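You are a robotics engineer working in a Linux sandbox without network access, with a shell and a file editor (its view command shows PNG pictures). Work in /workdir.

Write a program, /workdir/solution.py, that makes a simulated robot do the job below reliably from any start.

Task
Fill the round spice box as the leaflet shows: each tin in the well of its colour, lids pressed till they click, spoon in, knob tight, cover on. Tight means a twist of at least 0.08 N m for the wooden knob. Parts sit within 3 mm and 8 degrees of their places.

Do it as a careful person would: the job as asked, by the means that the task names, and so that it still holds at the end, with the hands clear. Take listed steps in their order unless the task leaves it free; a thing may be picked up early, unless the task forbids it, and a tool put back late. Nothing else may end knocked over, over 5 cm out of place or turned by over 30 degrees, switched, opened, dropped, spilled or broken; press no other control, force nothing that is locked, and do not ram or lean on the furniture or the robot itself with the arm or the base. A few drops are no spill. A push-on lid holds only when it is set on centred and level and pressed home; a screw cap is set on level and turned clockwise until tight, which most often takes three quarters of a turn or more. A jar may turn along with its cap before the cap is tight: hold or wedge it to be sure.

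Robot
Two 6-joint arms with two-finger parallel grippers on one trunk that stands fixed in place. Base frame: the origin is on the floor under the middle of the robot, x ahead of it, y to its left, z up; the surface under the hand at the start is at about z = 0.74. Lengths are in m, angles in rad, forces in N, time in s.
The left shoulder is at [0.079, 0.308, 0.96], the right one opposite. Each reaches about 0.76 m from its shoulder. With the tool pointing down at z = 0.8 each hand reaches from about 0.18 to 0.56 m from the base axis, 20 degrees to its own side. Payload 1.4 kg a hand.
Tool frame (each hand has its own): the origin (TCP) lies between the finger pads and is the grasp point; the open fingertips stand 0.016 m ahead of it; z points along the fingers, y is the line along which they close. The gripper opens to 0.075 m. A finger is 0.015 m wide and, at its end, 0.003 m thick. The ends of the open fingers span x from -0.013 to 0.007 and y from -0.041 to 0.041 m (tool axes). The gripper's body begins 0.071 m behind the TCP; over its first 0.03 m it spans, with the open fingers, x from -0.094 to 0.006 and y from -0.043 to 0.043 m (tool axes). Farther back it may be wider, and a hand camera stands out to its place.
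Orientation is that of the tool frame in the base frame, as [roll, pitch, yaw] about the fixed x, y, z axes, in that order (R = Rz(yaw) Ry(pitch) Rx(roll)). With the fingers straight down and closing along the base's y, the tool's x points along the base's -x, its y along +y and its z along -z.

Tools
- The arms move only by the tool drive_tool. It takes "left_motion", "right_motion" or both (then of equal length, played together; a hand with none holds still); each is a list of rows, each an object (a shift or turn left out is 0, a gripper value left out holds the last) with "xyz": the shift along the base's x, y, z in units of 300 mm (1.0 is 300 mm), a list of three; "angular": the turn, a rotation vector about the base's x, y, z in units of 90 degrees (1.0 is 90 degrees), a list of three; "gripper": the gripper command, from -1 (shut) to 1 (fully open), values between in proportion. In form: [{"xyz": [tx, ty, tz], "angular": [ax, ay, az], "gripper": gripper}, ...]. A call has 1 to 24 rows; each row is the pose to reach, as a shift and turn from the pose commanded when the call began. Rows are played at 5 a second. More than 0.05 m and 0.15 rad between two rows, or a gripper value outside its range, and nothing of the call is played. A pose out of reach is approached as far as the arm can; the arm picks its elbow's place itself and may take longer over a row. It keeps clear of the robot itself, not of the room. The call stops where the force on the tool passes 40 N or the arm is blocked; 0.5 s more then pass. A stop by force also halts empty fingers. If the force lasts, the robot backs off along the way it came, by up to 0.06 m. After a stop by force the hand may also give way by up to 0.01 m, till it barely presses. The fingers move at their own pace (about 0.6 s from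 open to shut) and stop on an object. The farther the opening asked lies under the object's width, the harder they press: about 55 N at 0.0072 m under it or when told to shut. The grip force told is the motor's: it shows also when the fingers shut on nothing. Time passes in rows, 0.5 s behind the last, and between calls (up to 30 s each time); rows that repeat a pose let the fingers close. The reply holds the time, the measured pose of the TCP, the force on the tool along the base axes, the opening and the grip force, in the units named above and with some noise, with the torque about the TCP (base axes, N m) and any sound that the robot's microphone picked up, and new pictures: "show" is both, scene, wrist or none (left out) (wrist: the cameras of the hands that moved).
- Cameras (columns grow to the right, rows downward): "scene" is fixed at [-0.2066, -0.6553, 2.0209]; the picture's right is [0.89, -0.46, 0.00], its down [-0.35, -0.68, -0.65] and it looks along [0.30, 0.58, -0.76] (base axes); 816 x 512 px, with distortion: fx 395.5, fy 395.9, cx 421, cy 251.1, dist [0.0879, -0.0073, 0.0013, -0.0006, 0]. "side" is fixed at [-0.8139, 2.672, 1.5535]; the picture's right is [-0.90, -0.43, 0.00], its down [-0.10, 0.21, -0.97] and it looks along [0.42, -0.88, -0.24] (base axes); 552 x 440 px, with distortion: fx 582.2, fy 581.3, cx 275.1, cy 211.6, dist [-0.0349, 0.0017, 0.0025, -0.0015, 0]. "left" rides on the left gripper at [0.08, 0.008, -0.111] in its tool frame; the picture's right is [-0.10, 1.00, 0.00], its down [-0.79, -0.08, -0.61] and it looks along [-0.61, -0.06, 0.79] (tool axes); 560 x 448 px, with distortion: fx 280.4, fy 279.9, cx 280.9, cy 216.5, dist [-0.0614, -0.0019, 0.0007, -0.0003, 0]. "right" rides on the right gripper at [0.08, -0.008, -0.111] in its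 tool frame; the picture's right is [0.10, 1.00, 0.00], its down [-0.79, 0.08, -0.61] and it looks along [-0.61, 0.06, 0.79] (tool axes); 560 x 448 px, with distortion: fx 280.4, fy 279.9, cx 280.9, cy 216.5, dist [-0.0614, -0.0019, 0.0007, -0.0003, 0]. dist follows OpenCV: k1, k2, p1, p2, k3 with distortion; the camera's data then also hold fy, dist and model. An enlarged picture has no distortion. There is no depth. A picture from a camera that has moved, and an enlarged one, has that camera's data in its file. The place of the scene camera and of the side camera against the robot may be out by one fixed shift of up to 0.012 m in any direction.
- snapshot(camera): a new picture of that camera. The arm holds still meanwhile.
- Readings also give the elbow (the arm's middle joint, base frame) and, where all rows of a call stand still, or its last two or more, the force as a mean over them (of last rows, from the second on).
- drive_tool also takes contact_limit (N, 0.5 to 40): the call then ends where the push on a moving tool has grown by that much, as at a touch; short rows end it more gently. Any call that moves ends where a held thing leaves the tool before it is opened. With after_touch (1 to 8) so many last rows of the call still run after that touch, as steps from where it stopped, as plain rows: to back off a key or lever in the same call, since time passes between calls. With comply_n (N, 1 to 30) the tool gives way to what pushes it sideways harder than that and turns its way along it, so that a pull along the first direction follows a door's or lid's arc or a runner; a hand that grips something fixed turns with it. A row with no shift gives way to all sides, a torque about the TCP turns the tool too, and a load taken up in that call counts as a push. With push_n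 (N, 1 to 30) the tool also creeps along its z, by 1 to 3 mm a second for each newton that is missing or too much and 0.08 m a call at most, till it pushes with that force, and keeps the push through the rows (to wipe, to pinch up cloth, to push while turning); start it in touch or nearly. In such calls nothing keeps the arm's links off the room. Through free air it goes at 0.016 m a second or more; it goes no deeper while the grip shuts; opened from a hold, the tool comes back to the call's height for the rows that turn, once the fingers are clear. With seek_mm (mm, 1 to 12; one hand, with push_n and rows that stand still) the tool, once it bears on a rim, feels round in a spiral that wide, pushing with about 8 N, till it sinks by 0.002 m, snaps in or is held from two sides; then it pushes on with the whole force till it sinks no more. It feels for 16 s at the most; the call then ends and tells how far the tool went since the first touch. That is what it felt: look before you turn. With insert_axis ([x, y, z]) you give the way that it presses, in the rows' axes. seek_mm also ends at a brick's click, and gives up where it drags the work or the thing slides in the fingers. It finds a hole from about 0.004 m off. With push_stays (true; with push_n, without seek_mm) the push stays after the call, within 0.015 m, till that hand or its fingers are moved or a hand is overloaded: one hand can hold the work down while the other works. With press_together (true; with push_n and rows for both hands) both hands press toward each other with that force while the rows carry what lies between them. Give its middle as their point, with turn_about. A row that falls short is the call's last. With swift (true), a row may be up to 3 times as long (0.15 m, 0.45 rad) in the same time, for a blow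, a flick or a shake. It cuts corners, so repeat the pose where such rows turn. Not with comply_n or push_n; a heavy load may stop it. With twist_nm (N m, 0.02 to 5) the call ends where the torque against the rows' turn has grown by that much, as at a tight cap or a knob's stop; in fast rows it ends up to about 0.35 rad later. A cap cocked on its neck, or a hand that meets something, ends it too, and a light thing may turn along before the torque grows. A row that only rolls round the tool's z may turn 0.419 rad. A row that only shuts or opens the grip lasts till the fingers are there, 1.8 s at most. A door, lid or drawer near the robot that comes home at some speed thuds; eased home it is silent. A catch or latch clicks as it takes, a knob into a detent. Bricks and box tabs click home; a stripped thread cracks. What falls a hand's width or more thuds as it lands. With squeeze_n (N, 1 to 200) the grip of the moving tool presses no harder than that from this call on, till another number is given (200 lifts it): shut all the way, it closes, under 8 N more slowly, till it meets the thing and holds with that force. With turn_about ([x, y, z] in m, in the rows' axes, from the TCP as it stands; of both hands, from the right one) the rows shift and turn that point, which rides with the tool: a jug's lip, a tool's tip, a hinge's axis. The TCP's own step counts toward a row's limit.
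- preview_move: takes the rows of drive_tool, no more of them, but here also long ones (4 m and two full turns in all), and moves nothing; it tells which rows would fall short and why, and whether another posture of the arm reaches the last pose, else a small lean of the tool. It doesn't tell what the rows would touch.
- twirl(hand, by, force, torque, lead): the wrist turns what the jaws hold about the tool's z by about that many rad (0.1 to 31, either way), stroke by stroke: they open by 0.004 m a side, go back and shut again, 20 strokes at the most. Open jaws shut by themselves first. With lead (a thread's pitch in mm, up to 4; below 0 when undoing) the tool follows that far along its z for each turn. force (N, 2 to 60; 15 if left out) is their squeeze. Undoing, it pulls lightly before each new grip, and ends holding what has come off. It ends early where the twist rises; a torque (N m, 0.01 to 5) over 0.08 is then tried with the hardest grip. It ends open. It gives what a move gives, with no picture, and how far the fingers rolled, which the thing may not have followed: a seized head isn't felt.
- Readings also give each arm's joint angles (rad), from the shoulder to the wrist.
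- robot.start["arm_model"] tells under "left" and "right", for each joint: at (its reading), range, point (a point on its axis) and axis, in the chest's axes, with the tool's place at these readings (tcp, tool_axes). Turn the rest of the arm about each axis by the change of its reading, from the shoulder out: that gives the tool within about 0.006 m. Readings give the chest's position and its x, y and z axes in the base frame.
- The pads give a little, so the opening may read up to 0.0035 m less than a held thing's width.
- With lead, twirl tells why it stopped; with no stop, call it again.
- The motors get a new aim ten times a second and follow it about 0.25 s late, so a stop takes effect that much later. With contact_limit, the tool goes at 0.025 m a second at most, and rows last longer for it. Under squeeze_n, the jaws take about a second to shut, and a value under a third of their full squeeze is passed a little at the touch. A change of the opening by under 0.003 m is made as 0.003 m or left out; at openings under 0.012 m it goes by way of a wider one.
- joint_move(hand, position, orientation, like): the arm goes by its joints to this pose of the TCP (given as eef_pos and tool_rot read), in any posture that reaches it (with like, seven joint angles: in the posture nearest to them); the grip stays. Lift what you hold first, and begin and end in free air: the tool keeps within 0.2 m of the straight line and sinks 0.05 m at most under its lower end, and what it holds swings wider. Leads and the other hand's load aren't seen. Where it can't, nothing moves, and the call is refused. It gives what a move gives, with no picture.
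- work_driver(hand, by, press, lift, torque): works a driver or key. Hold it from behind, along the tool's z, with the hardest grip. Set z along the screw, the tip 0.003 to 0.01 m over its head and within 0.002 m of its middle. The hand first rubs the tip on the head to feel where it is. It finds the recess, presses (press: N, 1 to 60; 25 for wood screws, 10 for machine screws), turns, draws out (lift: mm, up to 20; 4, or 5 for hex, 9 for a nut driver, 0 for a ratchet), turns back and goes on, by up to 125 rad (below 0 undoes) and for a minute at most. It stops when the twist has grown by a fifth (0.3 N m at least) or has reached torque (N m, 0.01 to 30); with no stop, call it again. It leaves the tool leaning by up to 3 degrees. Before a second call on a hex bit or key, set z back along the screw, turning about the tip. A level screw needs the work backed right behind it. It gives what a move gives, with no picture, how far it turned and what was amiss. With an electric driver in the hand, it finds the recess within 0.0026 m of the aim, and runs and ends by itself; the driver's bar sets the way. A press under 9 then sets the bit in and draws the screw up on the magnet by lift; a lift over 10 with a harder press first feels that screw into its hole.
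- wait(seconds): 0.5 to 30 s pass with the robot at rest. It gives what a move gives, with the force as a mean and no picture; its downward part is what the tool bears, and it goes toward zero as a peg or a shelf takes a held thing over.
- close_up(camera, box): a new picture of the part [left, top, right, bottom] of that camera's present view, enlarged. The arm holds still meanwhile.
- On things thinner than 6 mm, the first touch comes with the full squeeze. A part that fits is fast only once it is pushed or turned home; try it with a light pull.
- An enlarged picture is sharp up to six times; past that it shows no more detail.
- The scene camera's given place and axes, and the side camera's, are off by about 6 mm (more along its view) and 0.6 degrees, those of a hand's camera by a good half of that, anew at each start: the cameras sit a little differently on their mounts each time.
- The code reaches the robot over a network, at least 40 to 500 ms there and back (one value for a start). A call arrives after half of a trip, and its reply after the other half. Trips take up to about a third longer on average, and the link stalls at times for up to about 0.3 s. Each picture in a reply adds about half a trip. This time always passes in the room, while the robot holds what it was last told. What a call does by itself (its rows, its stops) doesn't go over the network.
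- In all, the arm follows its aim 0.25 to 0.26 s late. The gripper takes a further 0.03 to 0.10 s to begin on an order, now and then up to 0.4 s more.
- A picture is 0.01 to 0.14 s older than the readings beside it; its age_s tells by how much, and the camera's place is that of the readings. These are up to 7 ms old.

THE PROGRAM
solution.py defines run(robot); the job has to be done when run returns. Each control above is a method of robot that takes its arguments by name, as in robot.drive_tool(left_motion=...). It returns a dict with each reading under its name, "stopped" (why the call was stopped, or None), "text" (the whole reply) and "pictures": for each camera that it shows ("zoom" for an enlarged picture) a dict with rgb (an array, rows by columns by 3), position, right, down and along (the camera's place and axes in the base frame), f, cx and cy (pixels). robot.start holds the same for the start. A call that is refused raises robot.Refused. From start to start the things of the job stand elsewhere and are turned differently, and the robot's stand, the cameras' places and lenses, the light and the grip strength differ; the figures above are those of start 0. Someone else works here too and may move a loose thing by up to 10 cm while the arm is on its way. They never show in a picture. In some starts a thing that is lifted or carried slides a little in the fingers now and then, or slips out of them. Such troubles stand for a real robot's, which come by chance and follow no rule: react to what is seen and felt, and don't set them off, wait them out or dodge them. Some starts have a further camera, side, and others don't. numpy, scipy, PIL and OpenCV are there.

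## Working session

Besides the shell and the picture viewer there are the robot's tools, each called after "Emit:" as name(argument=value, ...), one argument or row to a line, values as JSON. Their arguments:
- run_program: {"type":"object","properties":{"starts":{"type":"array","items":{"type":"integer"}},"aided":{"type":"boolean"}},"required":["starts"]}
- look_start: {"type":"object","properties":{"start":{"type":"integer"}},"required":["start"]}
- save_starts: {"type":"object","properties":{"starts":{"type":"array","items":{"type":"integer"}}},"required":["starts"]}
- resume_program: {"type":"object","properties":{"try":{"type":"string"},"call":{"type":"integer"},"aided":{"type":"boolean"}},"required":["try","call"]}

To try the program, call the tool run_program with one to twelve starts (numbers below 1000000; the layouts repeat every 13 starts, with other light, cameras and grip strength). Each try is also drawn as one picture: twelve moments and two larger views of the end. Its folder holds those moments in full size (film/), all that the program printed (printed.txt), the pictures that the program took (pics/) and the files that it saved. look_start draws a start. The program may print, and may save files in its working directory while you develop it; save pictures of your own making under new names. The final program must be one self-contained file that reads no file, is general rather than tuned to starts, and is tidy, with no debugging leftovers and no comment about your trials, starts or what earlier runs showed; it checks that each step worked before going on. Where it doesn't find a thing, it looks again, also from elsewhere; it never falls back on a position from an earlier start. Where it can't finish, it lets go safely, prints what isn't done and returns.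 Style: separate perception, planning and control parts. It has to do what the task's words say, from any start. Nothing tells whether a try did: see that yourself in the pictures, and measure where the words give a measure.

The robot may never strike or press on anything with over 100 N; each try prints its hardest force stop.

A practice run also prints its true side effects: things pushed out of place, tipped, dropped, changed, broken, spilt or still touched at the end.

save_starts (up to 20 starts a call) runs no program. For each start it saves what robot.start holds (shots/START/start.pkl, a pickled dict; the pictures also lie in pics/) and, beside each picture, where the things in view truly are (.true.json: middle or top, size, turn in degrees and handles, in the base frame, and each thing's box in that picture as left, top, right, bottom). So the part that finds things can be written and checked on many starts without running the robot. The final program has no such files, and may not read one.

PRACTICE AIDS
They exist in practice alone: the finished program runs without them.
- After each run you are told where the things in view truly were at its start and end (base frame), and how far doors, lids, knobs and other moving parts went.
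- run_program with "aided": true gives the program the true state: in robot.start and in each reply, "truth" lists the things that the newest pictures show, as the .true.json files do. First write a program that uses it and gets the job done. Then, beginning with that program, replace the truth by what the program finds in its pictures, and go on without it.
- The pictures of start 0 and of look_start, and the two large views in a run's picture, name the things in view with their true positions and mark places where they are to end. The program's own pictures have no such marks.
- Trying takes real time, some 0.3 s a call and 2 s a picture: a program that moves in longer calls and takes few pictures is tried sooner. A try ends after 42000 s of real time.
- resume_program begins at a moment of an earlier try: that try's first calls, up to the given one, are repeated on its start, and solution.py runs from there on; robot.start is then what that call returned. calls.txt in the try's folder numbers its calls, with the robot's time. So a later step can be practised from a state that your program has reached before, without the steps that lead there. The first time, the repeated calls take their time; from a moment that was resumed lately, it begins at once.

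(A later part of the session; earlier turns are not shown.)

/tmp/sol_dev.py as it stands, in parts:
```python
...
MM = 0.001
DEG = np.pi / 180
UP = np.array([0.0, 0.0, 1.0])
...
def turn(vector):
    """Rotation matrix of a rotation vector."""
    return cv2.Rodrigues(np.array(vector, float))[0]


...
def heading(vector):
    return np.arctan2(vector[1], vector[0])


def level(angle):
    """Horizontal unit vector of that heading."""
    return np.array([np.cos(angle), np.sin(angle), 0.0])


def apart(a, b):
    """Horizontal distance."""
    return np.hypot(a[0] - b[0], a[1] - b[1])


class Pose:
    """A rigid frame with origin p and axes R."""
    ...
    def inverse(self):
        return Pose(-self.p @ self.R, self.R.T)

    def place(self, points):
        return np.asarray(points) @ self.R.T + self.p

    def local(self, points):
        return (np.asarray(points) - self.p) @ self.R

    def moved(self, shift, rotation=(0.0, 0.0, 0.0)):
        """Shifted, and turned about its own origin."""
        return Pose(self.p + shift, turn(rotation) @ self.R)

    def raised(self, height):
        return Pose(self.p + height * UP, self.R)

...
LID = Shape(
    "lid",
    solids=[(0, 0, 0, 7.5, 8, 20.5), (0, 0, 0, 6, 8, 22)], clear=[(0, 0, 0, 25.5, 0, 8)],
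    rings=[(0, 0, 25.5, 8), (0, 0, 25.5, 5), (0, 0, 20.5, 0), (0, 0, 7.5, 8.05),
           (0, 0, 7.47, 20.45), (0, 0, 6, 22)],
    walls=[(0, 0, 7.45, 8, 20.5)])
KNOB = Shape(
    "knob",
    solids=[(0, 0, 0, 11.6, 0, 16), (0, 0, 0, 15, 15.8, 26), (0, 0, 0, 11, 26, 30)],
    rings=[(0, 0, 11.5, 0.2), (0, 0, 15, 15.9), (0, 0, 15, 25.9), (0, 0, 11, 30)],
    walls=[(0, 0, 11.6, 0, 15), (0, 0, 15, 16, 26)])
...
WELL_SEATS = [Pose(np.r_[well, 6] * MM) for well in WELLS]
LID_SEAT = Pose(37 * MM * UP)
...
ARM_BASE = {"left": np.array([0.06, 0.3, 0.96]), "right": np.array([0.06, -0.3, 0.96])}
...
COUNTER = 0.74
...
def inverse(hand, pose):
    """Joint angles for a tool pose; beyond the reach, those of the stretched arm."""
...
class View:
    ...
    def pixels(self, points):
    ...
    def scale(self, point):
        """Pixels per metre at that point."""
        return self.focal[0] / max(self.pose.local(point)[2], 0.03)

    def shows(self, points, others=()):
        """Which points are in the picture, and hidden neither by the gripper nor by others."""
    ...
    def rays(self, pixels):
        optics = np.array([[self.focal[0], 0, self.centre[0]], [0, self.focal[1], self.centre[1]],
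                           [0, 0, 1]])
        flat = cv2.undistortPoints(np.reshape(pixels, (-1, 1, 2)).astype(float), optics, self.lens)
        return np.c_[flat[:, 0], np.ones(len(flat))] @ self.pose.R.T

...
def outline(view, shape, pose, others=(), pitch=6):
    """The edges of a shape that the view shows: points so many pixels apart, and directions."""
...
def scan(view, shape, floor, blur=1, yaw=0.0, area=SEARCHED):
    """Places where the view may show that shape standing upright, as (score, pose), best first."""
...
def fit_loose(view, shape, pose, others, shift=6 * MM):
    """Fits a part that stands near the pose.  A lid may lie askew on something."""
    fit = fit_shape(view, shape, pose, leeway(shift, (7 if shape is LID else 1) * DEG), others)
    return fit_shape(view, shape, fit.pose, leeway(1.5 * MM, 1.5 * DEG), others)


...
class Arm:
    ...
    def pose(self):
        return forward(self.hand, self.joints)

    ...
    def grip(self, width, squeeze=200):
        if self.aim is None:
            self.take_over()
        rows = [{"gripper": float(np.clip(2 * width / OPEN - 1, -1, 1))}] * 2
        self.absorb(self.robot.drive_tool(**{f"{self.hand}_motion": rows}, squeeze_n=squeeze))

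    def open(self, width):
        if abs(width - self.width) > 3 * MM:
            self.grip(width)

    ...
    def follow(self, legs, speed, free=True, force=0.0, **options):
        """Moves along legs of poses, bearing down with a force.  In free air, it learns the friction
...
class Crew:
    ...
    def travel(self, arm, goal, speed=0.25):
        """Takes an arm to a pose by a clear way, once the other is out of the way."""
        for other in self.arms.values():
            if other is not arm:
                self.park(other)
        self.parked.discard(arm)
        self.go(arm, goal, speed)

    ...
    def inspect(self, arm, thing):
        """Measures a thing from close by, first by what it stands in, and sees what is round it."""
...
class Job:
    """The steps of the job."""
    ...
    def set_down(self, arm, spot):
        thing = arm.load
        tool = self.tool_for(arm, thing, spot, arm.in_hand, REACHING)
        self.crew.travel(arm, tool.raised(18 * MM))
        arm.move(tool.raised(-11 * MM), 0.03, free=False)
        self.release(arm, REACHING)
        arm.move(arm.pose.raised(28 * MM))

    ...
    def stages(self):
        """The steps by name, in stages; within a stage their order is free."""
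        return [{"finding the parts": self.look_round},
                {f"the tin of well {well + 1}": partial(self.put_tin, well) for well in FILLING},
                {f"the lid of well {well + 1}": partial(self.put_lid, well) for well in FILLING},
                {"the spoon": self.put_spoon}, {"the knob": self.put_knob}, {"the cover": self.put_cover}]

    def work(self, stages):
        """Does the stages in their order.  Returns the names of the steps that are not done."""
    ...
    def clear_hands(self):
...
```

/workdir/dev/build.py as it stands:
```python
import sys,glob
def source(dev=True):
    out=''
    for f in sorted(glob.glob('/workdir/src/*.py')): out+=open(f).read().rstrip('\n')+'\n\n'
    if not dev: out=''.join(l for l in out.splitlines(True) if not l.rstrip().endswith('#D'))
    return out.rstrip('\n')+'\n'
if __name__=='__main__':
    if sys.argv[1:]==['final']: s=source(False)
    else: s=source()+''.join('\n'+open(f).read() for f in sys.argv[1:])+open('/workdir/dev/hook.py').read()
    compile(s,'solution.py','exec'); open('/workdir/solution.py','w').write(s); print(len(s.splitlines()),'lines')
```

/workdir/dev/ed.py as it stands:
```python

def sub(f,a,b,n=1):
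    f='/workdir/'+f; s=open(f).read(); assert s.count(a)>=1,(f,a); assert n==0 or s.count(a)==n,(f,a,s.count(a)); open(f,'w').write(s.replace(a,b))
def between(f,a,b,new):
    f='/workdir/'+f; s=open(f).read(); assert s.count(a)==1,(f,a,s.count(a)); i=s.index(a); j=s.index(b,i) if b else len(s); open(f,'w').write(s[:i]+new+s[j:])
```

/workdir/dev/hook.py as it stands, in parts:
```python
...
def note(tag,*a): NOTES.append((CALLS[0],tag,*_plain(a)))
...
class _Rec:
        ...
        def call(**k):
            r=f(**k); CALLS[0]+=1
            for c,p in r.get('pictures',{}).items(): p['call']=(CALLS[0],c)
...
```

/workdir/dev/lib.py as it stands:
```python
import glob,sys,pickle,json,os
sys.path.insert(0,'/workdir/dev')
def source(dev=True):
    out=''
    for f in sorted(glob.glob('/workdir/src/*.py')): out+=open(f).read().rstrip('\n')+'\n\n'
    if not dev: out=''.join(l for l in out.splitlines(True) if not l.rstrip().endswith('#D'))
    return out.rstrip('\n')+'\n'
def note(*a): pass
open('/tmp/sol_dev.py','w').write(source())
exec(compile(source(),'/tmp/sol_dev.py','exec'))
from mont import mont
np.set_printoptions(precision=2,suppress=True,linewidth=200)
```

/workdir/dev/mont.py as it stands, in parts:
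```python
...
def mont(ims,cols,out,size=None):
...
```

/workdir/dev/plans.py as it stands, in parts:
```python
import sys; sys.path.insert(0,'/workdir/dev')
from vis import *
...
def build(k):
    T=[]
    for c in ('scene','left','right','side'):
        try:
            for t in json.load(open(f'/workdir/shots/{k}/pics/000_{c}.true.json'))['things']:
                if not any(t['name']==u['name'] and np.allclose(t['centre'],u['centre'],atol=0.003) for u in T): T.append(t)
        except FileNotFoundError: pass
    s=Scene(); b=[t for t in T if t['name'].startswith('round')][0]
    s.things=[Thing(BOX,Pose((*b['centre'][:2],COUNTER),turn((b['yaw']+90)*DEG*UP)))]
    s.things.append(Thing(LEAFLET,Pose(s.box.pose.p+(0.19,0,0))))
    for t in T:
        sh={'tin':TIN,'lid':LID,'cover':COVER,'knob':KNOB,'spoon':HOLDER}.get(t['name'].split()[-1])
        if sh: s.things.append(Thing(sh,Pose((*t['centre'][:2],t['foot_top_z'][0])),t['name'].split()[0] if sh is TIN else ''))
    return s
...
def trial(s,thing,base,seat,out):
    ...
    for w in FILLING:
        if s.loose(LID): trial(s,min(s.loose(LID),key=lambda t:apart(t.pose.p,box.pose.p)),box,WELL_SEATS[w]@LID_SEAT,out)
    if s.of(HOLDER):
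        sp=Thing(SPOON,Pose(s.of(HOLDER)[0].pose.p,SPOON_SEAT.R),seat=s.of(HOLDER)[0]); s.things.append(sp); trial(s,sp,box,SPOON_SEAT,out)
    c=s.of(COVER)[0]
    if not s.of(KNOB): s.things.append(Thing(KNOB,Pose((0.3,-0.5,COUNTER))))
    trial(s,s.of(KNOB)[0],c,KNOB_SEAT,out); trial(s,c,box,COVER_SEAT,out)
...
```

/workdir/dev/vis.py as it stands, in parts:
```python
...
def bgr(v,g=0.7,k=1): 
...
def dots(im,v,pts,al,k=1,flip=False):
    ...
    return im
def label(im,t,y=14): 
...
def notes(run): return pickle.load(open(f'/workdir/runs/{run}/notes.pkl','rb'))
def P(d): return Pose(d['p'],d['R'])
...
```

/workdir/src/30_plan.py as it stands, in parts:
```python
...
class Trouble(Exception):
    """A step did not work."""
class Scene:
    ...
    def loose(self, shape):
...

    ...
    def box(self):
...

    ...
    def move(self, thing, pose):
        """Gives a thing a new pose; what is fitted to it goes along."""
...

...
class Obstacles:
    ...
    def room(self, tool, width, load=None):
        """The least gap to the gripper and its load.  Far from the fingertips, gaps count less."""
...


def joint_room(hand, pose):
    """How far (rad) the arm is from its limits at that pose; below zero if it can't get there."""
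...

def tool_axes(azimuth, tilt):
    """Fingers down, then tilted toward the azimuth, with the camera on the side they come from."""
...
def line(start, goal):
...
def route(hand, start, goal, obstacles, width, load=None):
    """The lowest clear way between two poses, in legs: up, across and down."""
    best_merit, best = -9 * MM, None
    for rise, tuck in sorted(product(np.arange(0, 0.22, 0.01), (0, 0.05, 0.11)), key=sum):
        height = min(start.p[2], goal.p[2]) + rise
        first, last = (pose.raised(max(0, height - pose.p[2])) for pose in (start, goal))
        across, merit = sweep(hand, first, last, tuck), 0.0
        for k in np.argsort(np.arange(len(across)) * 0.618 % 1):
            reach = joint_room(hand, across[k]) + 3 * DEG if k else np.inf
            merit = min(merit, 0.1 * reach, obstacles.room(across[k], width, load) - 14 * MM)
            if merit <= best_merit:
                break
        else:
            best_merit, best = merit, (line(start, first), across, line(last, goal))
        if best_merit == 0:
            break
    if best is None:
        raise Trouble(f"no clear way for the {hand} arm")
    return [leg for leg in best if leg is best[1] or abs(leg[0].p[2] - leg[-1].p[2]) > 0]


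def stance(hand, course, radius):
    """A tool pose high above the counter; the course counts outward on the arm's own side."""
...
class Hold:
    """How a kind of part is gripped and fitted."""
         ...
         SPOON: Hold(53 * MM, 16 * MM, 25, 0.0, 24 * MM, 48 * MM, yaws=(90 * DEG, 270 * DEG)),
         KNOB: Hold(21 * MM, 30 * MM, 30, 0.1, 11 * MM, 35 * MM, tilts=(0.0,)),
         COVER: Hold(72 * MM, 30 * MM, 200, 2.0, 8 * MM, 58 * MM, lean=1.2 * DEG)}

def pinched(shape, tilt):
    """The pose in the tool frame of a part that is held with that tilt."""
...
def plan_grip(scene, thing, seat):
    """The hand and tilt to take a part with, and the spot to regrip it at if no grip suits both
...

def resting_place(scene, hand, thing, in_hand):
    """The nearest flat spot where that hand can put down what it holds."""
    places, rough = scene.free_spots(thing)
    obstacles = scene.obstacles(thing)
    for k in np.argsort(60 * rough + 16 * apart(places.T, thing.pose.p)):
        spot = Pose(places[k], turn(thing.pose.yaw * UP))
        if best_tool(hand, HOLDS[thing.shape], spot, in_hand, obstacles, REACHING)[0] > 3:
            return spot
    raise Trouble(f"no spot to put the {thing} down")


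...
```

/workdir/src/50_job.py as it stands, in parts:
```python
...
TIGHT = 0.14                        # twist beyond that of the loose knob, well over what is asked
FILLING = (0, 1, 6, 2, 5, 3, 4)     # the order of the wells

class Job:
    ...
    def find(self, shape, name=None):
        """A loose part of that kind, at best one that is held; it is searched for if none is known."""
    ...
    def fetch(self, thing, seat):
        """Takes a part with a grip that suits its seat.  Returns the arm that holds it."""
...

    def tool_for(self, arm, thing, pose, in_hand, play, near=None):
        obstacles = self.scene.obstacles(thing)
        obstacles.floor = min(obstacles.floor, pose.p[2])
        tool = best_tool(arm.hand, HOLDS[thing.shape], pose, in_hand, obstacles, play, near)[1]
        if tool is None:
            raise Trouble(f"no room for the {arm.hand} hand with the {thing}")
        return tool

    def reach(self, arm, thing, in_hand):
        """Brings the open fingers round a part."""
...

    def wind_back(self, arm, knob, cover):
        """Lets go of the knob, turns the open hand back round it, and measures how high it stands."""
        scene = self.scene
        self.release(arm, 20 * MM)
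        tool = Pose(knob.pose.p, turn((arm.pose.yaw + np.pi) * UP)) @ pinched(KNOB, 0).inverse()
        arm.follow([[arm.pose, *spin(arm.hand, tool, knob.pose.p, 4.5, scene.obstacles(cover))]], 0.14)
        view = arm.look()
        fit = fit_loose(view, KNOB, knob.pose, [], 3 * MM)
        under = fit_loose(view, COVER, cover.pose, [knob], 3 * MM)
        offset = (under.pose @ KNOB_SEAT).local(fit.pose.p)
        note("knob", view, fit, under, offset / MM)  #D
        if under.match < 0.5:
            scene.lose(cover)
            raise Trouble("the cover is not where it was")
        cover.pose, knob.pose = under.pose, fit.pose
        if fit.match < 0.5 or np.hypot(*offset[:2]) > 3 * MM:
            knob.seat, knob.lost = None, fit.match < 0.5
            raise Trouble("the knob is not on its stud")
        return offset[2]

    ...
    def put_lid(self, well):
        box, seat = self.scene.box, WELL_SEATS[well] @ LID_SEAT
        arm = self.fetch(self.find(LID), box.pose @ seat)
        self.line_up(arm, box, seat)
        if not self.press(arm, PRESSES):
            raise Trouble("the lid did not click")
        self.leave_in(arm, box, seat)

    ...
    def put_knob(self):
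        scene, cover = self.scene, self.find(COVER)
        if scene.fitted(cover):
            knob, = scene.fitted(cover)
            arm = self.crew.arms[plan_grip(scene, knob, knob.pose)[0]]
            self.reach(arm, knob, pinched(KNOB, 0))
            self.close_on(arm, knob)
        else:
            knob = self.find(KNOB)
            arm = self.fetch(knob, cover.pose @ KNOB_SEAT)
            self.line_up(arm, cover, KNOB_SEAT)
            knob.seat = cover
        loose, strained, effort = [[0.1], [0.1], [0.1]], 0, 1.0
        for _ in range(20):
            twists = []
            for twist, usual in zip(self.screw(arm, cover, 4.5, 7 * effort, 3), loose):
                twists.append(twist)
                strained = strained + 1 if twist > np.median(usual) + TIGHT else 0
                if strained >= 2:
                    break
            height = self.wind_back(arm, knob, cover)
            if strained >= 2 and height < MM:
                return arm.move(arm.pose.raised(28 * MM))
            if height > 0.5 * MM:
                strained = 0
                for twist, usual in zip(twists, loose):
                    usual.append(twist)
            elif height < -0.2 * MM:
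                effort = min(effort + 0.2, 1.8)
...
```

```bash
cd /workdir && python - <<'E'
import sys; sys.path.insert(0,'/workdir/dev')
from ed import *
sub('src/30_plan.py','''         KNOB: Hold(21 * MM, 30 * MM, 30, 0.1, 11 * MM, 35 * MM, tilts=(0.0,)),''',
'''         KNOB: Hold(21 * MM, 30 * MM, 30, 0.1, 11 * MM, 35 * MM,
                    tilts=tuple(np.array([15, 22, 28, 34]) * DEG)),''')
sub('src/30_plan.py','(0, 0.05, 0.11)), key=sum)','(0, 0.05, 0.11, 0.18)), key=sum)')
sub('src/30_plan.py','''def resting_place(''','''def plan_drag(scene, hand, lid):
    """Tool poses that drag a lid toward the arm, with the shut fingertips on its near side.  The hand
    is rolled on its side, in which way it reaches farthest."""
    course, obstacles = heading(lid.pose.p - ARM_BASE[hand]), scene.obstacles(lid)
    for tilt, roll in product((50, 55, 60, 63), (90, -90)):
        R = tool_axes(course, tilt * DEG) @ turn(roll * DEG * UP)
        first = Pose(lid.pose.p - 17 * MM * level(course) + 10 * MM * UP - 16 * MM * R[:, 2], R)
        poses = line(first, first.moved(-0.06 * level(course)))
        load = first.local(lid.pose.place(LID.skin))
        if (min(joint_room(hand, first), joint_room(hand, first.raised(0.04))) > 3 * DEG
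                and all(obstacles.room(pose.raised(10 * MM), 0, load) > 5 * MM for pose in poses)):
            return poses
    raise Trouble("a lid is out of reach")


def resting_place(''')
sub('src/50_job.py','''    def tool_for(self''','''    def draw_nearer(self, lid):
        """Drags a lid within reach of a grip."""
        arm = min(self.crew.arms.values(), key=lambda arm: apart(ARM_BASE[arm.hand], lid.pose.p))
        if apart(ARM_BASE[arm.hand], lid.pose.p) > FARTHEST_GRIP:
            poses = plan_drag(self.scene, arm.hand, lid)
            arm.grip(0)
            self.crew.travel(arm, poses[0].raised(40 * MM))
            self.crew.inspect(arm, lid)
            poses = plan_drag(self.scene, arm.hand, lid)
            arm.move(poses[0].raised(5 * MM))
            arm.move(poses[0].raised(-6 * MM), 0.03, free=False)
            note("drag", arm.pose, lid)  #D
            arm.follow([line(arm.pose, poses[-1])], 0.04, False, 5)
            note("drag", arm.pose, lid)  #D
            lid.pose = lid.pose.moved(poses[-1].p - poses[0].p)
            arm.move(arm.pose.raised(40 * MM), free=False)

    def tool_for(self''')
sub('src/50_job.py','''        arm = self.fetch(self.find(LID), box.pose @ seat)
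''','''        lid = self.find(LID)
        self.draw_nearer(lid)
        arm = self.fetch(lid, box.pose @ seat)
''')
sub('src/50_job.py','''FILLING = (''','''FARTHEST_GRIP = 0.68                # from an arm's base, for a lid
FILLING = (''')
sub('src/50_job.py','def wind_back(self, arm, knob, cover):','def wind_back(self, arm, knob, cover, tilt):')
sub('src/50_job.py','@ pinched(KNOB, 0).inverse()','@ pinched(KNOB, tilt).inverse()')
sub('src/50_job.py','''            arm = self.crew.arms[plan_grip(scene, knob, knob.pose)[0]]
            self.reach(arm, knob, pinched(KNOB, 0))
''','''            hand, tilt, _ = plan_grip(scene, knob, knob.pose)
            arm = self.crew.arms[hand]
            self.reach(arm, knob, pinched(KNOB, tilt))
''')
sub('src/50_job.py','''            knob.seat = cover
''','''            knob.seat, tilt = cover, np.pi - arm.pose.lean
''')
sub('src/50_job.py','self.wind_back(arm, knob, cover)','self.wind_back(arm, knob, cover, tilt)')
sub('dev/plans.py','(0.19,0,0)','(0.18,-0.01,0)')
sub('dev/plans.py','''        if s.loose(LID): trial(s,min(s.loose(LID),key=lambda t:apart(t.pose.p,box.pose.p)),box,WELL_SEATS[w]@LID_SEAT,out)''',
'''        if s.loose(LID):
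            l=min(s.loose(LID),key=lambda t:apart(t.pose.p,box.pose.p))
            if min(apart(b,l.pose.p) for b in ARM_BASE.values())>FARTHEST_GRIP:
                ps=plan_drag(s,'left',l); route('left',stance('left',45*DEG,0.22),ps[0].raised(0.04),s.obstacles(),0); out.append(f'drag {inverse("left",ps[0])/DEG}'); l.pose=l.pose.moved(ps[-1].p-ps[0].p)
            trial(s,l,box,WELL_SEATS[w]@LID_SEAT,out)''')
E
(python dev/plans.py 2 8 & python dev/plans.py 9 10; wait)
```

```text
9 !!cumin[0.74 0.34] the cumin or its seat is out of reach chili(0.65,0.57)l46R[13,14] coriander(0.60,0.28)l34[14,3] knob(0.30,-0.50)r15[14,14] stroke 225 cover(0.48,-0.16)r34[14,14]
2 mint(0.56,0.15)l15R[13,14] salt(0.60,0.40)l22R[14,14] chili(0.47,0.25)l15R[14,14] coriander(0.64,0.18)l34[14,3] knob(0.30,-0.50)r22[13,14] stroke 175 cover(0.58,-0.34)r22[14,14]
10 lid(0.19,-0.22)r-10[14,11] knob(0.30,-0.50)r15[14,14] stroke 225 cover(0.42,-0.36)r15[14,14]
8 coriander(0.55,0.53)l34[14,3] lid(0.70,0.30)l40R[13,14] drag [  5.92  76.78  64.61 -24.31   4.14 -87.89] lid(0.72,0.31)l46R[13,14] knob(0.30,-0.50)r15[14,14] stroke 220 cover(0.53,-0.24)r22[14,14]
```

```bash
cd /workdir && cat > dev/x_end.py <<'E'
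def experiment(robot):
    job=Job(robot); st=job.stages(); scene=job.scene
    def far():
        lid=max(scene.loose(LID),key=lambda t:t.pose.p[0])
        if lid.pose.p[0]>0.76:
            near=[l for l in scene.loose(LID) if l is not lid and l.pose.p[0]>0.68]
            for l in near+[lid]:
                job.draw_nearer(l)
                job.set_down(a:=job.fetch(l,scene.box.pose@LID_SEAT),resting_place(scene,a.hand,l,a.in_hand))
    print(job.work([st[0],{'far':far},st[4],st[5]])); job.clear_hands()
E
python dev/build.py dev/x_end.py
```

```text
2050 lines
```

Emit:
run_program(
  starts=[8,2],
)

```text
start 8: the program ran to its end; ended at 388 s after 245 calls; force stops 0; side effects: none; picture: runs/022_start8/film.png
truly, at the start (base frame, m): round spice box middle [0.499, 0.009, 0.755], turned -88.0 degrees; turmeric tin middle [0.508, 0.417, 0.765], turned -90.0 degrees; chili tin middle [0.43, 0.417, 0.765], turned -90.0 degrees; salt tin middle [0.625, 0.526, 0.761], turned -13.0 degrees; mint tin middle [0.342, -0.044, 0.761], turned 168.0 degrees; cumin tin middle [0.585, 0.393, 0.765], turned -15.0 degrees; mustard tin middle [0.508, 0.335, 0.765], turned -90.0 degrees; coriander tin middle [0.548, 0.532, 0.761], turned -172.0 degrees; spice spoon middle [0.49, -0.374, 0.777], turned -91.0 degrees; glazed box cover middle [0.532, -0.239, 0.779], turned -91.0 degrees; clear lid middle [0.78, 0.316, 0.751], turned 0.0 degrees; clear lid middle [0.698, 0.299, 0.751], turned 46.0 degrees; clear lid middle [0.359, 0.488, 0.753], turned 155.0 degrees; clear lid middle [0.319, 0.078, 0.751], turned -36.0 degrees; clear lid middle [0.415, 0.26, 0.755], turned -62.0 degrees; clear lid middle [0.489, -0.505, 0.751], turned -118.0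 degrees
truly, at the end (base frame, m): round spice box middle [0.499, 0.009, 0.755], turned -88.0 degrees; turmeric tin middle [0.508, 0.417, 0.765], turned -90.0 degrees; chili tin middle [0.43, 0.417, 0.765], turned -90.0 degrees; salt tin middle [0.625, 0.526, 0.761], turned -13.0 degrees; mint tin middle [0.342, -0.044, 0.761], turned 168.0 degrees; cumin tin middle [0.585, 0.393, 0.765], turned -15.0 degrees; mustard tin middle [0.508, 0.335, 0.765], turned -90.0 degrees; coriander tin middle [0.548, 0.532, 0.761], turned -172.0 degrees; spice spoon middle [0.49, -0.374, 0.777], turned -91.0 degrees; glazed box cover middle [0.532, -0.239, 0.779], turned -91.0 degrees; clear lid middle [0.789, 0.305, 0.751], turned 7.0 degrees; clear lid middle [0.586, 0.267, 0.755], turned 47.0 degrees; clear lid middle [0.359, 0.488, 0.753], turned 155.0 degrees; clear lid middle [0.319, 0.078, 0.751], turned -36.0 degrees; clear lid middle [0.415, 0.26, 0.755], turned -62.0 degrees; clear lid middle [0.299, -0.253, 0.757], turned -95.0 degrees
Trouble: no room for the left hand with the lid.
Trouble: the lid is not where it was.
Trouble: the lid is not where it was.
Trouble: the lid is not where it was.
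Trouble: a lid is out of reach.
Trouble: a lid is out of reach.
Trouble: a lid is out of reach.
Trouble: a lid is out of reach.
['far', 'the knob', 'the cover']
calls 245 real s 575 cpu 92

start 2: the program did not end by itself; ended at 1171 s after 713 calls; force stops 0; side effects: none; picture: runs/022_start2/film.png
truly, at the start (base frame, m): round spice box middle [0.531, -0.094, 0.755], turned -113.0 degrees; turmeric tin middle [0.558, 0.317, 0.765], turned -90.0 degrees; chili tin middle [0.473, 0.249, 0.765], turned 98.0 degrees; salt tin middle [0.601, 0.397, 0.761], turned -24.0 degrees; mint tin middle [0.558, 0.153, 0.765], turned -90.0 degrees; cumin tin middle [0.434, 0.463, 0.761], turned 145.0 degrees; mustard tin middle [0.558, 0.235, 0.765], turned -90.0 degrees; coriander tin middle [0.638, 0.177, 0.765], turned 22.0 degrees; spice spoon middle [0.539, -0.48, 0.777], turned -90.0 degrees; glazed box cover middle [0.579, -0.345, 0.779], turned -90.0 degrees; clear lid middle [0.387, 0.335, 0.755], turned -67.0 degrees; clear lid middle [0.352, -0.124, 0.751], turned -84.0 degrees; clear lid middle [0.351, -0.015, 0.751], turned 26.0 degrees; clear lid middle [0.331, 0.199, 0.753], turned -167.0 degrees; clear lid middle [0.482, 0.158, 0.755], turned 109.0 degrees; clear lid middle [0.364, -0.337, 0.759], turned 130.0 degrees
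truly, at the end (base frame, m): round spice box middle [0.531, -0.094, 0.755], turned -113.0 degrees; turmeric tin middle [0.558, 0.317, 0.765], turned -90.0 degrees; chili tin middle [0.473, 0.249, 0.765], turned 98.0 degrees; salt tin middle [0.601, 0.397, 0.761], turned -24.0 degrees; mint tin middle [0.558, 0.153, 0.765], turned -90.0 degrees; cumin tin middle [0.434, 0.463, 0.761], turned 145.0 degrees; mustard tin middle [0.558, 0.235, 0.765], turned -90.0 degrees; coriander tin middle [0.638, 0.177, 0.765], turned 22.0 degrees; glazed box cover middle [0.579, -0.345, 0.779], turned -90.0 degrees; clear lid middle [0.387, 0.335, 0.755], turned -67.0 degrees; clear lid middle [0.352, -0.124, 0.751], turned -84.0 degrees; clear lid middle [0.351, -0.015, 0.751], turned 26.0 degrees; clear lid middle [0.331, 0.199, 0.753], turned -167.0 degrees; clear lid middle [0.482, 0.158, 0.755], turned 109.0 degrees; clear lid middle [0.364, -0.337, 0.759], turned 130.0 degrees; clear lid middle [0.376, -0.518, 0.757], turned -113.0 degrees
Trouble: no knob is to be seen.
Trouble: no knob is to be seen.
Trouble: no knob is to be seen.
Trouble: no knob is to be seen.
Trouble: no knob is to be seen.
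Trouble: no knob is to be seen.
Trouble: no knob is to be seen.
```

```bash
cd /workdir && ls runs/022_start2 runs/022_start2/pics | head -30; ls runs/022_start2/pics | wc -l; tail -5 runs/022_start2/calls.txt; cat runs/022_start2/printed.txt | tail -20; for r in 019_start0 019_start1 016_start0 015_start0; do tail -1 runs/$r/calls.txt | cut -c1-200; ls runs/$r/pics/*.png | wc -l; tail -2 runs/$r/printed.txt | cut -c1-200; done
```

```text
runs/022_start2:
calls.txt
ck_124.pkl
film
film.png
pics
printed.txt
solution.py

runs/022_start2/pics:
000_left.json
000_left.png
000_right.json
000_right.png
000_scene.json
000_scene.png
000_side.json
000_side.png
006_left.json
006_left.png
008_zoom.json
008_zoom.png
011_zoom.json
011_zoom.png
013_zoom.json
013_zoom.png
016_zoom.json
016_zoom.png
018_zoom.json
018_zoom.png
858
709 1126.4 s snapshot
710 1126.6 s close_up
711 1158.6 s drive_tool
712 1159.3 s snapshot
713 1170.9 s close_up
Trouble: no knob is to be seen.
Trouble: no knob is to be seen.
Trouble: no knob is to be seen.
Trouble: no knob is to be seen.
Trouble: no knob is to be seen.
Trouble: no knob is to be seen.
Trouble: no knob is to be seen.
936 1471.9 s drive_tool
232
Not done: the knob, the cover.
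calls 936 real s 2475 cpu 99
334 534.8 s drive_tool
120
Not done: the lid of well 3, the lid of well 6, the lid of well 4, the lid of well 5, the spoon, the knob, the cover.
calls 334 real s 798 cpu 56
269 633.3 s drive_tool
18
16 turned 227 [0.3, 0.31] [5.4, 0.7, 2.4]   | 0.85 0.86 [-0.66  0.8  50.06] pinch [ 0.16 -2.75 20.8 ] {'cover': ([0.437, -0.215, 0.779], -29.0)}
calls 137 real s 718 cpu 6
144 432.9 s snapshot
22
cover 0.84 [ 496.48 -251.88  746.97] knob 0.82 [-0.48 -0.79 56.08]
calls 57 real s 429 cpu 7
```

View /workdir/runs/022_start2/film.png

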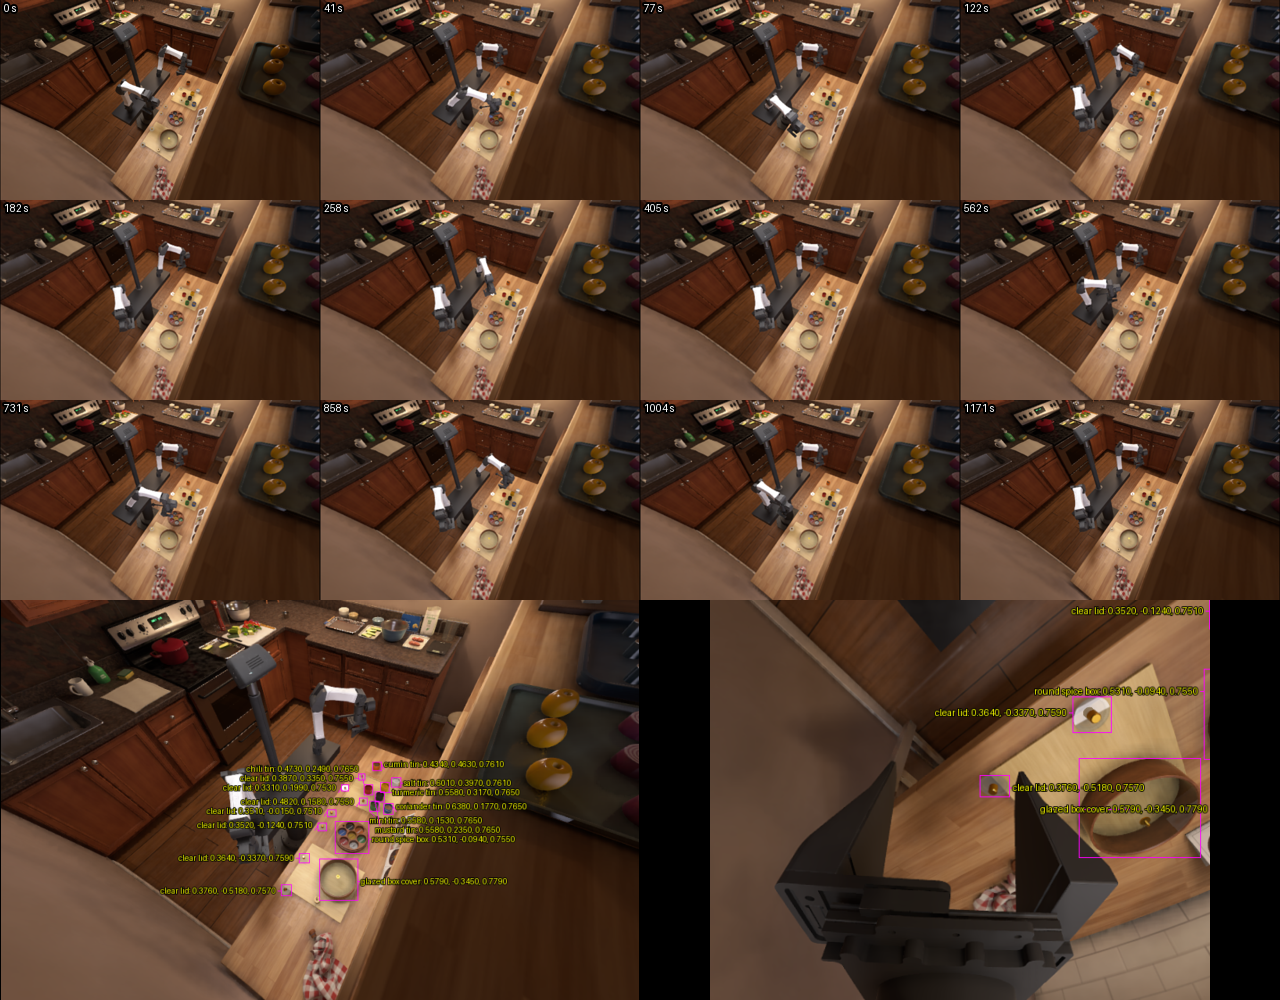

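```bash
cd /workdir && free -m; python - <<'E'
import sys; sys.path.insert(0,'/workdir/dev')
from vis import *
for r in sorted(os.listdir('runs')):
    try: N=notes(r)
    except Exception: continue
    k=[n for n in N if n[1]=='discover' and isinstance(n[-1],dict) and n[-1].get('shape')=='knob']
    if k: print(r,[(n[0],n[-1]['p']) for n in k][:2])
E
ls runs/022_start2/pics | grep right.png | head -24 | tr '\n' ' '; python dev/log.py 022_start8 100 245 | cut -c1-200 | grep -v -e jog -e correct
```

```text
               total        used        free      shared  buff/cache   available
Mem:            3984         307        3729          13         143        3677
Swap:              0           0           0
013_start0 [(59, array([ 0.28, -0.46,  0.74]))]
014_start0 [(59, array([ 0.28, -0.46,  0.74]))]
019_start0 [(61, array([ 0.28, -0.46,  0.74]))]
019_start1 [(70, array([ 0.19, -0.44,  0.74]))]
022_start8 [(38, array([ 0.28, -0.17,  0.74]))]
000_right.png 026_right.png 044_right.png 050_right.png 061_right.png 066_right.png 069_right.png 073_right.png 075_right.png 108_right.png 110_right.png 114_right.png 117_right.png 120_right.png 122_right.png 124_right.png 174_right.png 177_right.png 179_right.png 183_right.png 185_right.png 188_right.png 190_right.png 217_right.png 103 discover cover 0.34 [ 877.  -369.7  743. ] None
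106 discover cover 0.37 [ 854.8 -317.   743. ] None
109 discover cover 0.43 [ 890.8 -335.7  743. ] None
110 discover cover 0.38 [ 798.6 -311.1  743. ] None
111 discover cover 0.34 [ 704.6 -295.4  743. ] None
114 discover tin 0.42 [295.2  27.3 743. ] None
132 checkpoint 
132 plan lid [681.4 291.6 735.1] left 34 None
135 inspect lid m 0.90 n 249 d [19.1 11.6  6.4] lean [ 0.7 -0.4]
135 trouble no room for the left hand with the lid
137 plan lid [700.6 303.1 741.4] left 40 [589.7 273.1 743. ]
139 inspect lid m 0.89 n 282 d [-3.6  3.3 -1.6] lean [0.6 0.2]
143 gripped left w 13.2 pinch at [ 0.6 -0.4 18.7] q [ 0. 71. 49. 21. -1.  0.]
149 plan lid [593.9 273.7 743. ] left 22 None
151 inspect lid m 0.90 n 275 d [3.7 1.4 0.7] lean [ 0.6 -0.4]
153 gripped left w 13.2 pinch at [ 0.2 -0.1 16.4] q [-3. 60. 64. 34. -2. -2.]
162 inspect lid m 0.83 n 240 d [ 1.8 -1.7  4.3] lean [ 0.2 -0.5]
164 drag {'p': array([0.8, 0.3, 0.8]), 'R': array([[-0. ,  0.6,  0.8],
       [ 1. ,  0. ,  0. ],
       [-0. ,  0.8, -0.6]])} {'shape': 'lid', 'p': array([0.8, 0.3, 0.7]), 'R': array([[ 1.,  0., -0.],
       [-0.,  1., -0.],
       [ 0.,  0.,  1.]]), 'name': '', 'colour': None, 'seated': False}
165 drag {'p': array([0.7, 0.3, 0.8]), 'R': array([[-0. ,  0.7,  0.8],
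       [ 1. ,  0. ,  0. ],
       [-0. ,  0.8, -0.7]])} {'shape': 'lid', 'p': array([0.8, 0.3, 0.7]), 'R': array([[ 1.,  0., -0.],
       [-0.,  1., -0.],
       [ 0.,  0.,  1.]]), 'name': '', 'colour': None, 'seated': False}
166 plan lid [722.1 321.3 741.6] left 46 [489.7 273.1 743. ]
169 inspect lid m 0.42 n 242 d [20.9  6.8 16.5] lean [-2.1  3.2]
171 discover cover 0.59 [810.  386.7 743. ] None
172 discover cover 0.52 [853.8 471.8 743. ] None
173 discover cover 0.45 [741.5 320.1 743. ] None
174 discover cover 0.43 [823.5 219.1 743. ] None
175 discover cover 0.40 [753.6 463.2 743. ] None
176 discover tin 0.52 [877.9 395.5 743. ] None
177 discover tin 0.50 [862.4 183.6 743. ] None
178 discover tin 0.49 [849.1 205.  743. ] None
179 discover tin 0.49 [872.7 320.  743. ] None
180 discover tin 0.47 [881.3 475.7 743. ] None
181 discover tin 0.43 [862.4 416.1 743. ] None
182 discover tin 0.43 [862.4 226.5 743. ] None
183 trouble the lid is not where it was
188 inspect lid m 0.85 n 266 d [-0.2 -2.  -0.5] lean [ 0.1 -0.6]
190 drag {'p': array([0.8, 0.3, 0.8]), 'R': array([[-0. ,  0.6,  0.8],
       [ 1. ,  0. ,  0. ],
       [-0. ,  0.8, -0.6]])} {'shape': 'lid', 'p': array([0.8, 0.3, 0.7]), 'R': array([[ 1.,  0., -0.],
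       [-0.,  1., -0.],
       [ 0.,  0.,  1.]]), 'name': '', 'colour': None, 'seated': False}
191 drag {'p': array([0.7, 0.3, 0.8]), 'R': array([[-0. ,  0.7,  0.8],
       [ 1. ,  0. ,  0. ],
       [-0. ,  0.8, -0.7]])} {'shape': 'lid', 'p': array([0.8, 0.3, 0.7]), 'R': array([[ 1.,  0., -0.],
       [-0.,  1., -0.],
       [ 0.,  0.,  1.]]), 'name': '', 'colour': None, 'seated': False}
192 plan lid [724.3 318.4 741.3] left 46 [489.7 273.1 743. ]
195 inspect lid m 0.37 n 243 d [20.8  6.2 17.6] lean [-0.6 -0.7]
197 discover cover 0.57 [852.9 453.1 743. ] None
198 discover cover 0.50 [805.9 367.8 743. ] None
199 discover cover 0.43 [764.3 244.1 743. ] None
200 discover cover 0.41 [757.9 460.1 743. ] None
201 discover cover 0.39 [855.6 216.2 743. ] None
202 discover tin 0.53 [883.3 395.7 743. ] None
203 discover tin 0.52 [856.4 202.2 743. ] None
204 discover tin 0.52 [871.3 180.7 743. ] None
205 discover tin 0.50 [823.4 215.4 743. ] None
206 discover tin 0.47 [876.3 218.7 743. ] None
207 discover tin 0.47 [876.6 305.8 743. ] None
209 discover tin 0.43 [813.3 240.8 743. ] None
210 trouble the lid is not where it was
215 inspect lid m 0.86 n 263 d [-0.3 -1.9 -0.4] lean [ 0.2 -0.7]
217 drag {'p': array([0.8, 0.3, 0.8]), 'R': array([[-0. ,  0.6,  0.8],
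       [ 1. ,  0. ,  0. ],
       [ 0. ,  0.8, -0.6]])} {'shape': 'lid', 'p': array([0.8, 0.3, 0.7]), 'R': array([[ 1.,  0., -0.],
       [-0.,  1., -0.],
       [ 0.,  0.,  1.]]), 'name': '', 'colour': None, 'seated': False}
218 drag {'p': array([0.7, 0.3, 0.8]), 'R': array([[-0. ,  0.7,  0.8],
       [ 1. ,  0. ,  0. ],
       [-0. ,  0.8, -0.7]])} {'shape': 'lid', 'p': array([0.8, 0.3, 0.7]), 'R': array([[ 1.,  0., -0.],
       [-0.,  1., -0.],
       [ 0.,  0.,  1.]]), 'name': '', 'colour': None, 'seated': False}
219 plan lid [727.9 315.3 741.7] left 46 [489.7 273.1 743. ]
222 inspect lid m 0.25 n 264 d [  6.8 -16.5  -1.5] lean [ 7.6 -6.6]
224 discover cover 0.55 [815.9 387.  743. ] None
225 discover cover 0.46 [754.1 313.9 743. ] None
226 discover cover 0.42 [778.9 474.6 743. ] None
227 discover cover 0.39 [796.6 228.7 743. ] None
229 discover tin 0.49 [821.9 217.1 743. ] None
230 discover tin 0.49 [854.8 207.2 743. ] None
231 discover tin 0.48 [869.6 228.6 743. ] None
232 discover tin 0.48 [866.4 179.2 743. ] None
233 discover tin 0.47 [873.5 313.9 743. ] None
234 discover tin 0.45 [887.1 465.1 743. ] None
235 discover tin 0.43 [887.8 195.7 743. ] None
236 trouble the lid is not where it was
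238 trouble a lid is out of reach
240 trouble a lid is out of reach
242 trouble a lid is out of reach
243 trouble a lid is out of reach
```

```bash
cd /workdir && python - <<'E'
import sys; sys.path.insert(0,'/workdir/dev')
from vis import *
np.set_printoptions(precision=1)
for n in notes('022_start8'):
    if n[1]=='drag': print(n[0],'tip',(P(n[2]).place((0,0,16*MM))-n[3]['p'])/MM)
    if n[1]=='call' and n[0] in (163,164,165,166,189,190,191): print(n[0],n[4]['left_contact_force'],n[4]['left_gripper_width'])
ims=[label(cv2.imread(f'runs/022_start2/pics/{k}_right.png'),k) for k in ('061','066','069','073','075','110')]
mont(ims,3,'v/a.png')
E
```

```text
163 [-14.1, 0.4, 3.8] 0.0
164 [-11.0, 0.0, 4.3] 0.0
164 tip [-13.7   0.1   9.7]
165 [9.3, -0.1, -2.0] 0.0
165 tip [-81.   -2.1   1. ]
166 [8.0, 0.3, -3.4] 0.0
189 [-9.3, 0.6, 4.2] 0.0
190 [-13.5, -0.2, 5.1] 0.0
190 tip [-13.6   0.8  10.2]
191 [9.4, 0.8, -1.2] 0.0
191 tip [-80.2  -2.2   1.2]
217 tip [-14.5   0.4  10. ]
218 tip [-80.8  -1.7   1.2]
```

View /workdir/v/a.png

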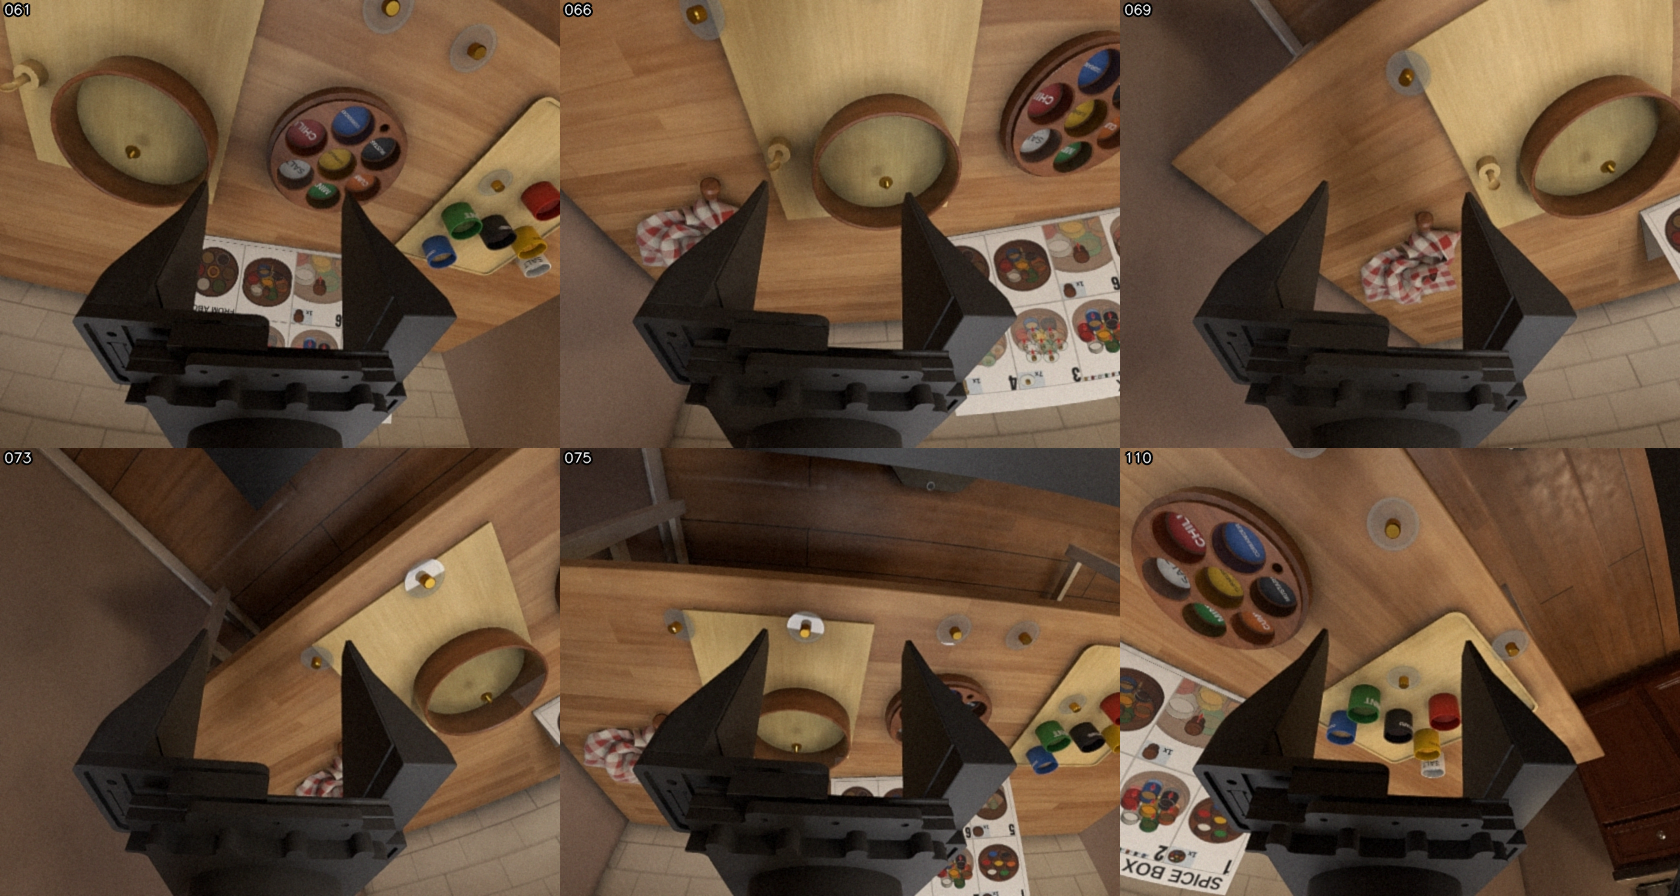

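```bash
cd /workdir && cat >> dev/vis.py <<'E'
def restore(run,call):
    import lib
    class U(pickle.Unpickler):
        def persistent_load(s,i): return None if i[0]=='robot' else Exception if i[0]=='refused' else getattr(lib,i[1])
    return U(open(f'/workdir/runs/{run}/ck_{call}.pkl','rb')).load()
E
python - <<'E'
import sys; sys.path.insert(0,'/workdir/dev')
from vis import *
job=restore('022_start2',124); s=job.scene
print([(str(t),*(t.pose.p*1000).round().astype(int).tolist()) for t in s.things])
print(len(s.views))
v=[v for v in s.views if v.call[0]==66][0]
ray=v.rays(np.array([[150,188.]]))[0]; k=v.pose.p+ray*(0.755-v.pose.p[2])/ray[2]; print(k)
ims=[]
for v in s.views:
    if v.shows(k[None])[0]:
        f=scan(v,KNOB,COUNTER+3*MM); near=[(i,round(float(sc),2),(p.p*1000).round()) for i,(sc,p) in enumerate(f) if apart(p.p,k)<0.03]
        fit=fit_loose(v,KNOB,Pose((*k[:2],0.74)),[])
        print(v.call,'scale %.0f'%v.scale(k),near,'last %.2f'%f[-1][0],fit.match,fit.count,fit.pose.p)
        u=v.pixels(k).astype(int); im=dots(bgr(v,0.7,6),v,*outline(v,KNOB,fit.pose,(),2),6); ims.append(cv2.getRectSubPix(im,(360,360),tuple((6.*u).tolist())))
mont(ims,4,'v/a.png')
E
sed -n 60,76p runs/022_start2/calls.txt
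```

```text
[('box', 534, -89, 740), ('leaflet', 748, -55, 740), ('lid', 354, -120, 739), ('lid', 370, -333, 747), ('lid', 351, -10, 739), ('lid', 479, 166, 742), ('coriander', 638, 189, 745), ('mustard', 557, 247, 746), ('mint', 558, 164, 745), ('chili', 471, 259, 746), ('turmeric', 556, 329, 747), ('salt', 596, 408, 745), ('lid', 330, 205, 746), ('cover', 586, -341, 748), ('spoon holder', 548, -477, 747), ('lid', 381, -514, 747), ('lid', 386, 339, 743), ('cumin', 428, 473, 738)]
28
[ 0.19 -0.08  0.76]
(35, 'right') scale 827 [] last 0.23 0.31032547 40 [ 0.18 -0.07  0.74]
(62, 'right') scale 936 [] last 0.23 0.22495385 45 [ 0.18 -0.08  0.74]
(66, 'left') scale 697 [] last 0.26 0.4207175 44 [ 0.18 -0.09  0.75]
(70, 'left') scale 959 [] last 0.27 0.23040399 44 [ 0.18 -0.06  0.73]
(89, 'right') scale 1014 [] last 0.18 0.265803 43 [ 0.19 -0.08  0.74]
(103, 'right') scale 1148 [] last 0.21 0.1954423 52 [ 0.18 -0.08  0.75]
(106, 'left') scale 757 [] last 0.25 0.38817143 43 [ 0.17 -0.07  0.73]
(109, 'left') scale 1063 [] last 0.27 0.28768936 49 [ 0.19 -0.1   0.75]
60 84.1 s snapshot
61 87.7 s drive_tool
62 87.7 s snapshot
63 88.3 s close_up
64 92.2 s drive_tool
65 95.9 s drive_tool
66 95.9 s snapshot
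67 96.4 s close_up
68 96.9 s close_up
69 100.1 s drive_tool
70 100.3 s snapshot
71 103.7 s drive_tool
72 103.8 s snapshot
73 107.5 s drive_tool
74 107.6 s snapshot
75 108.2 s close_up
76 108.8 s close_up
```

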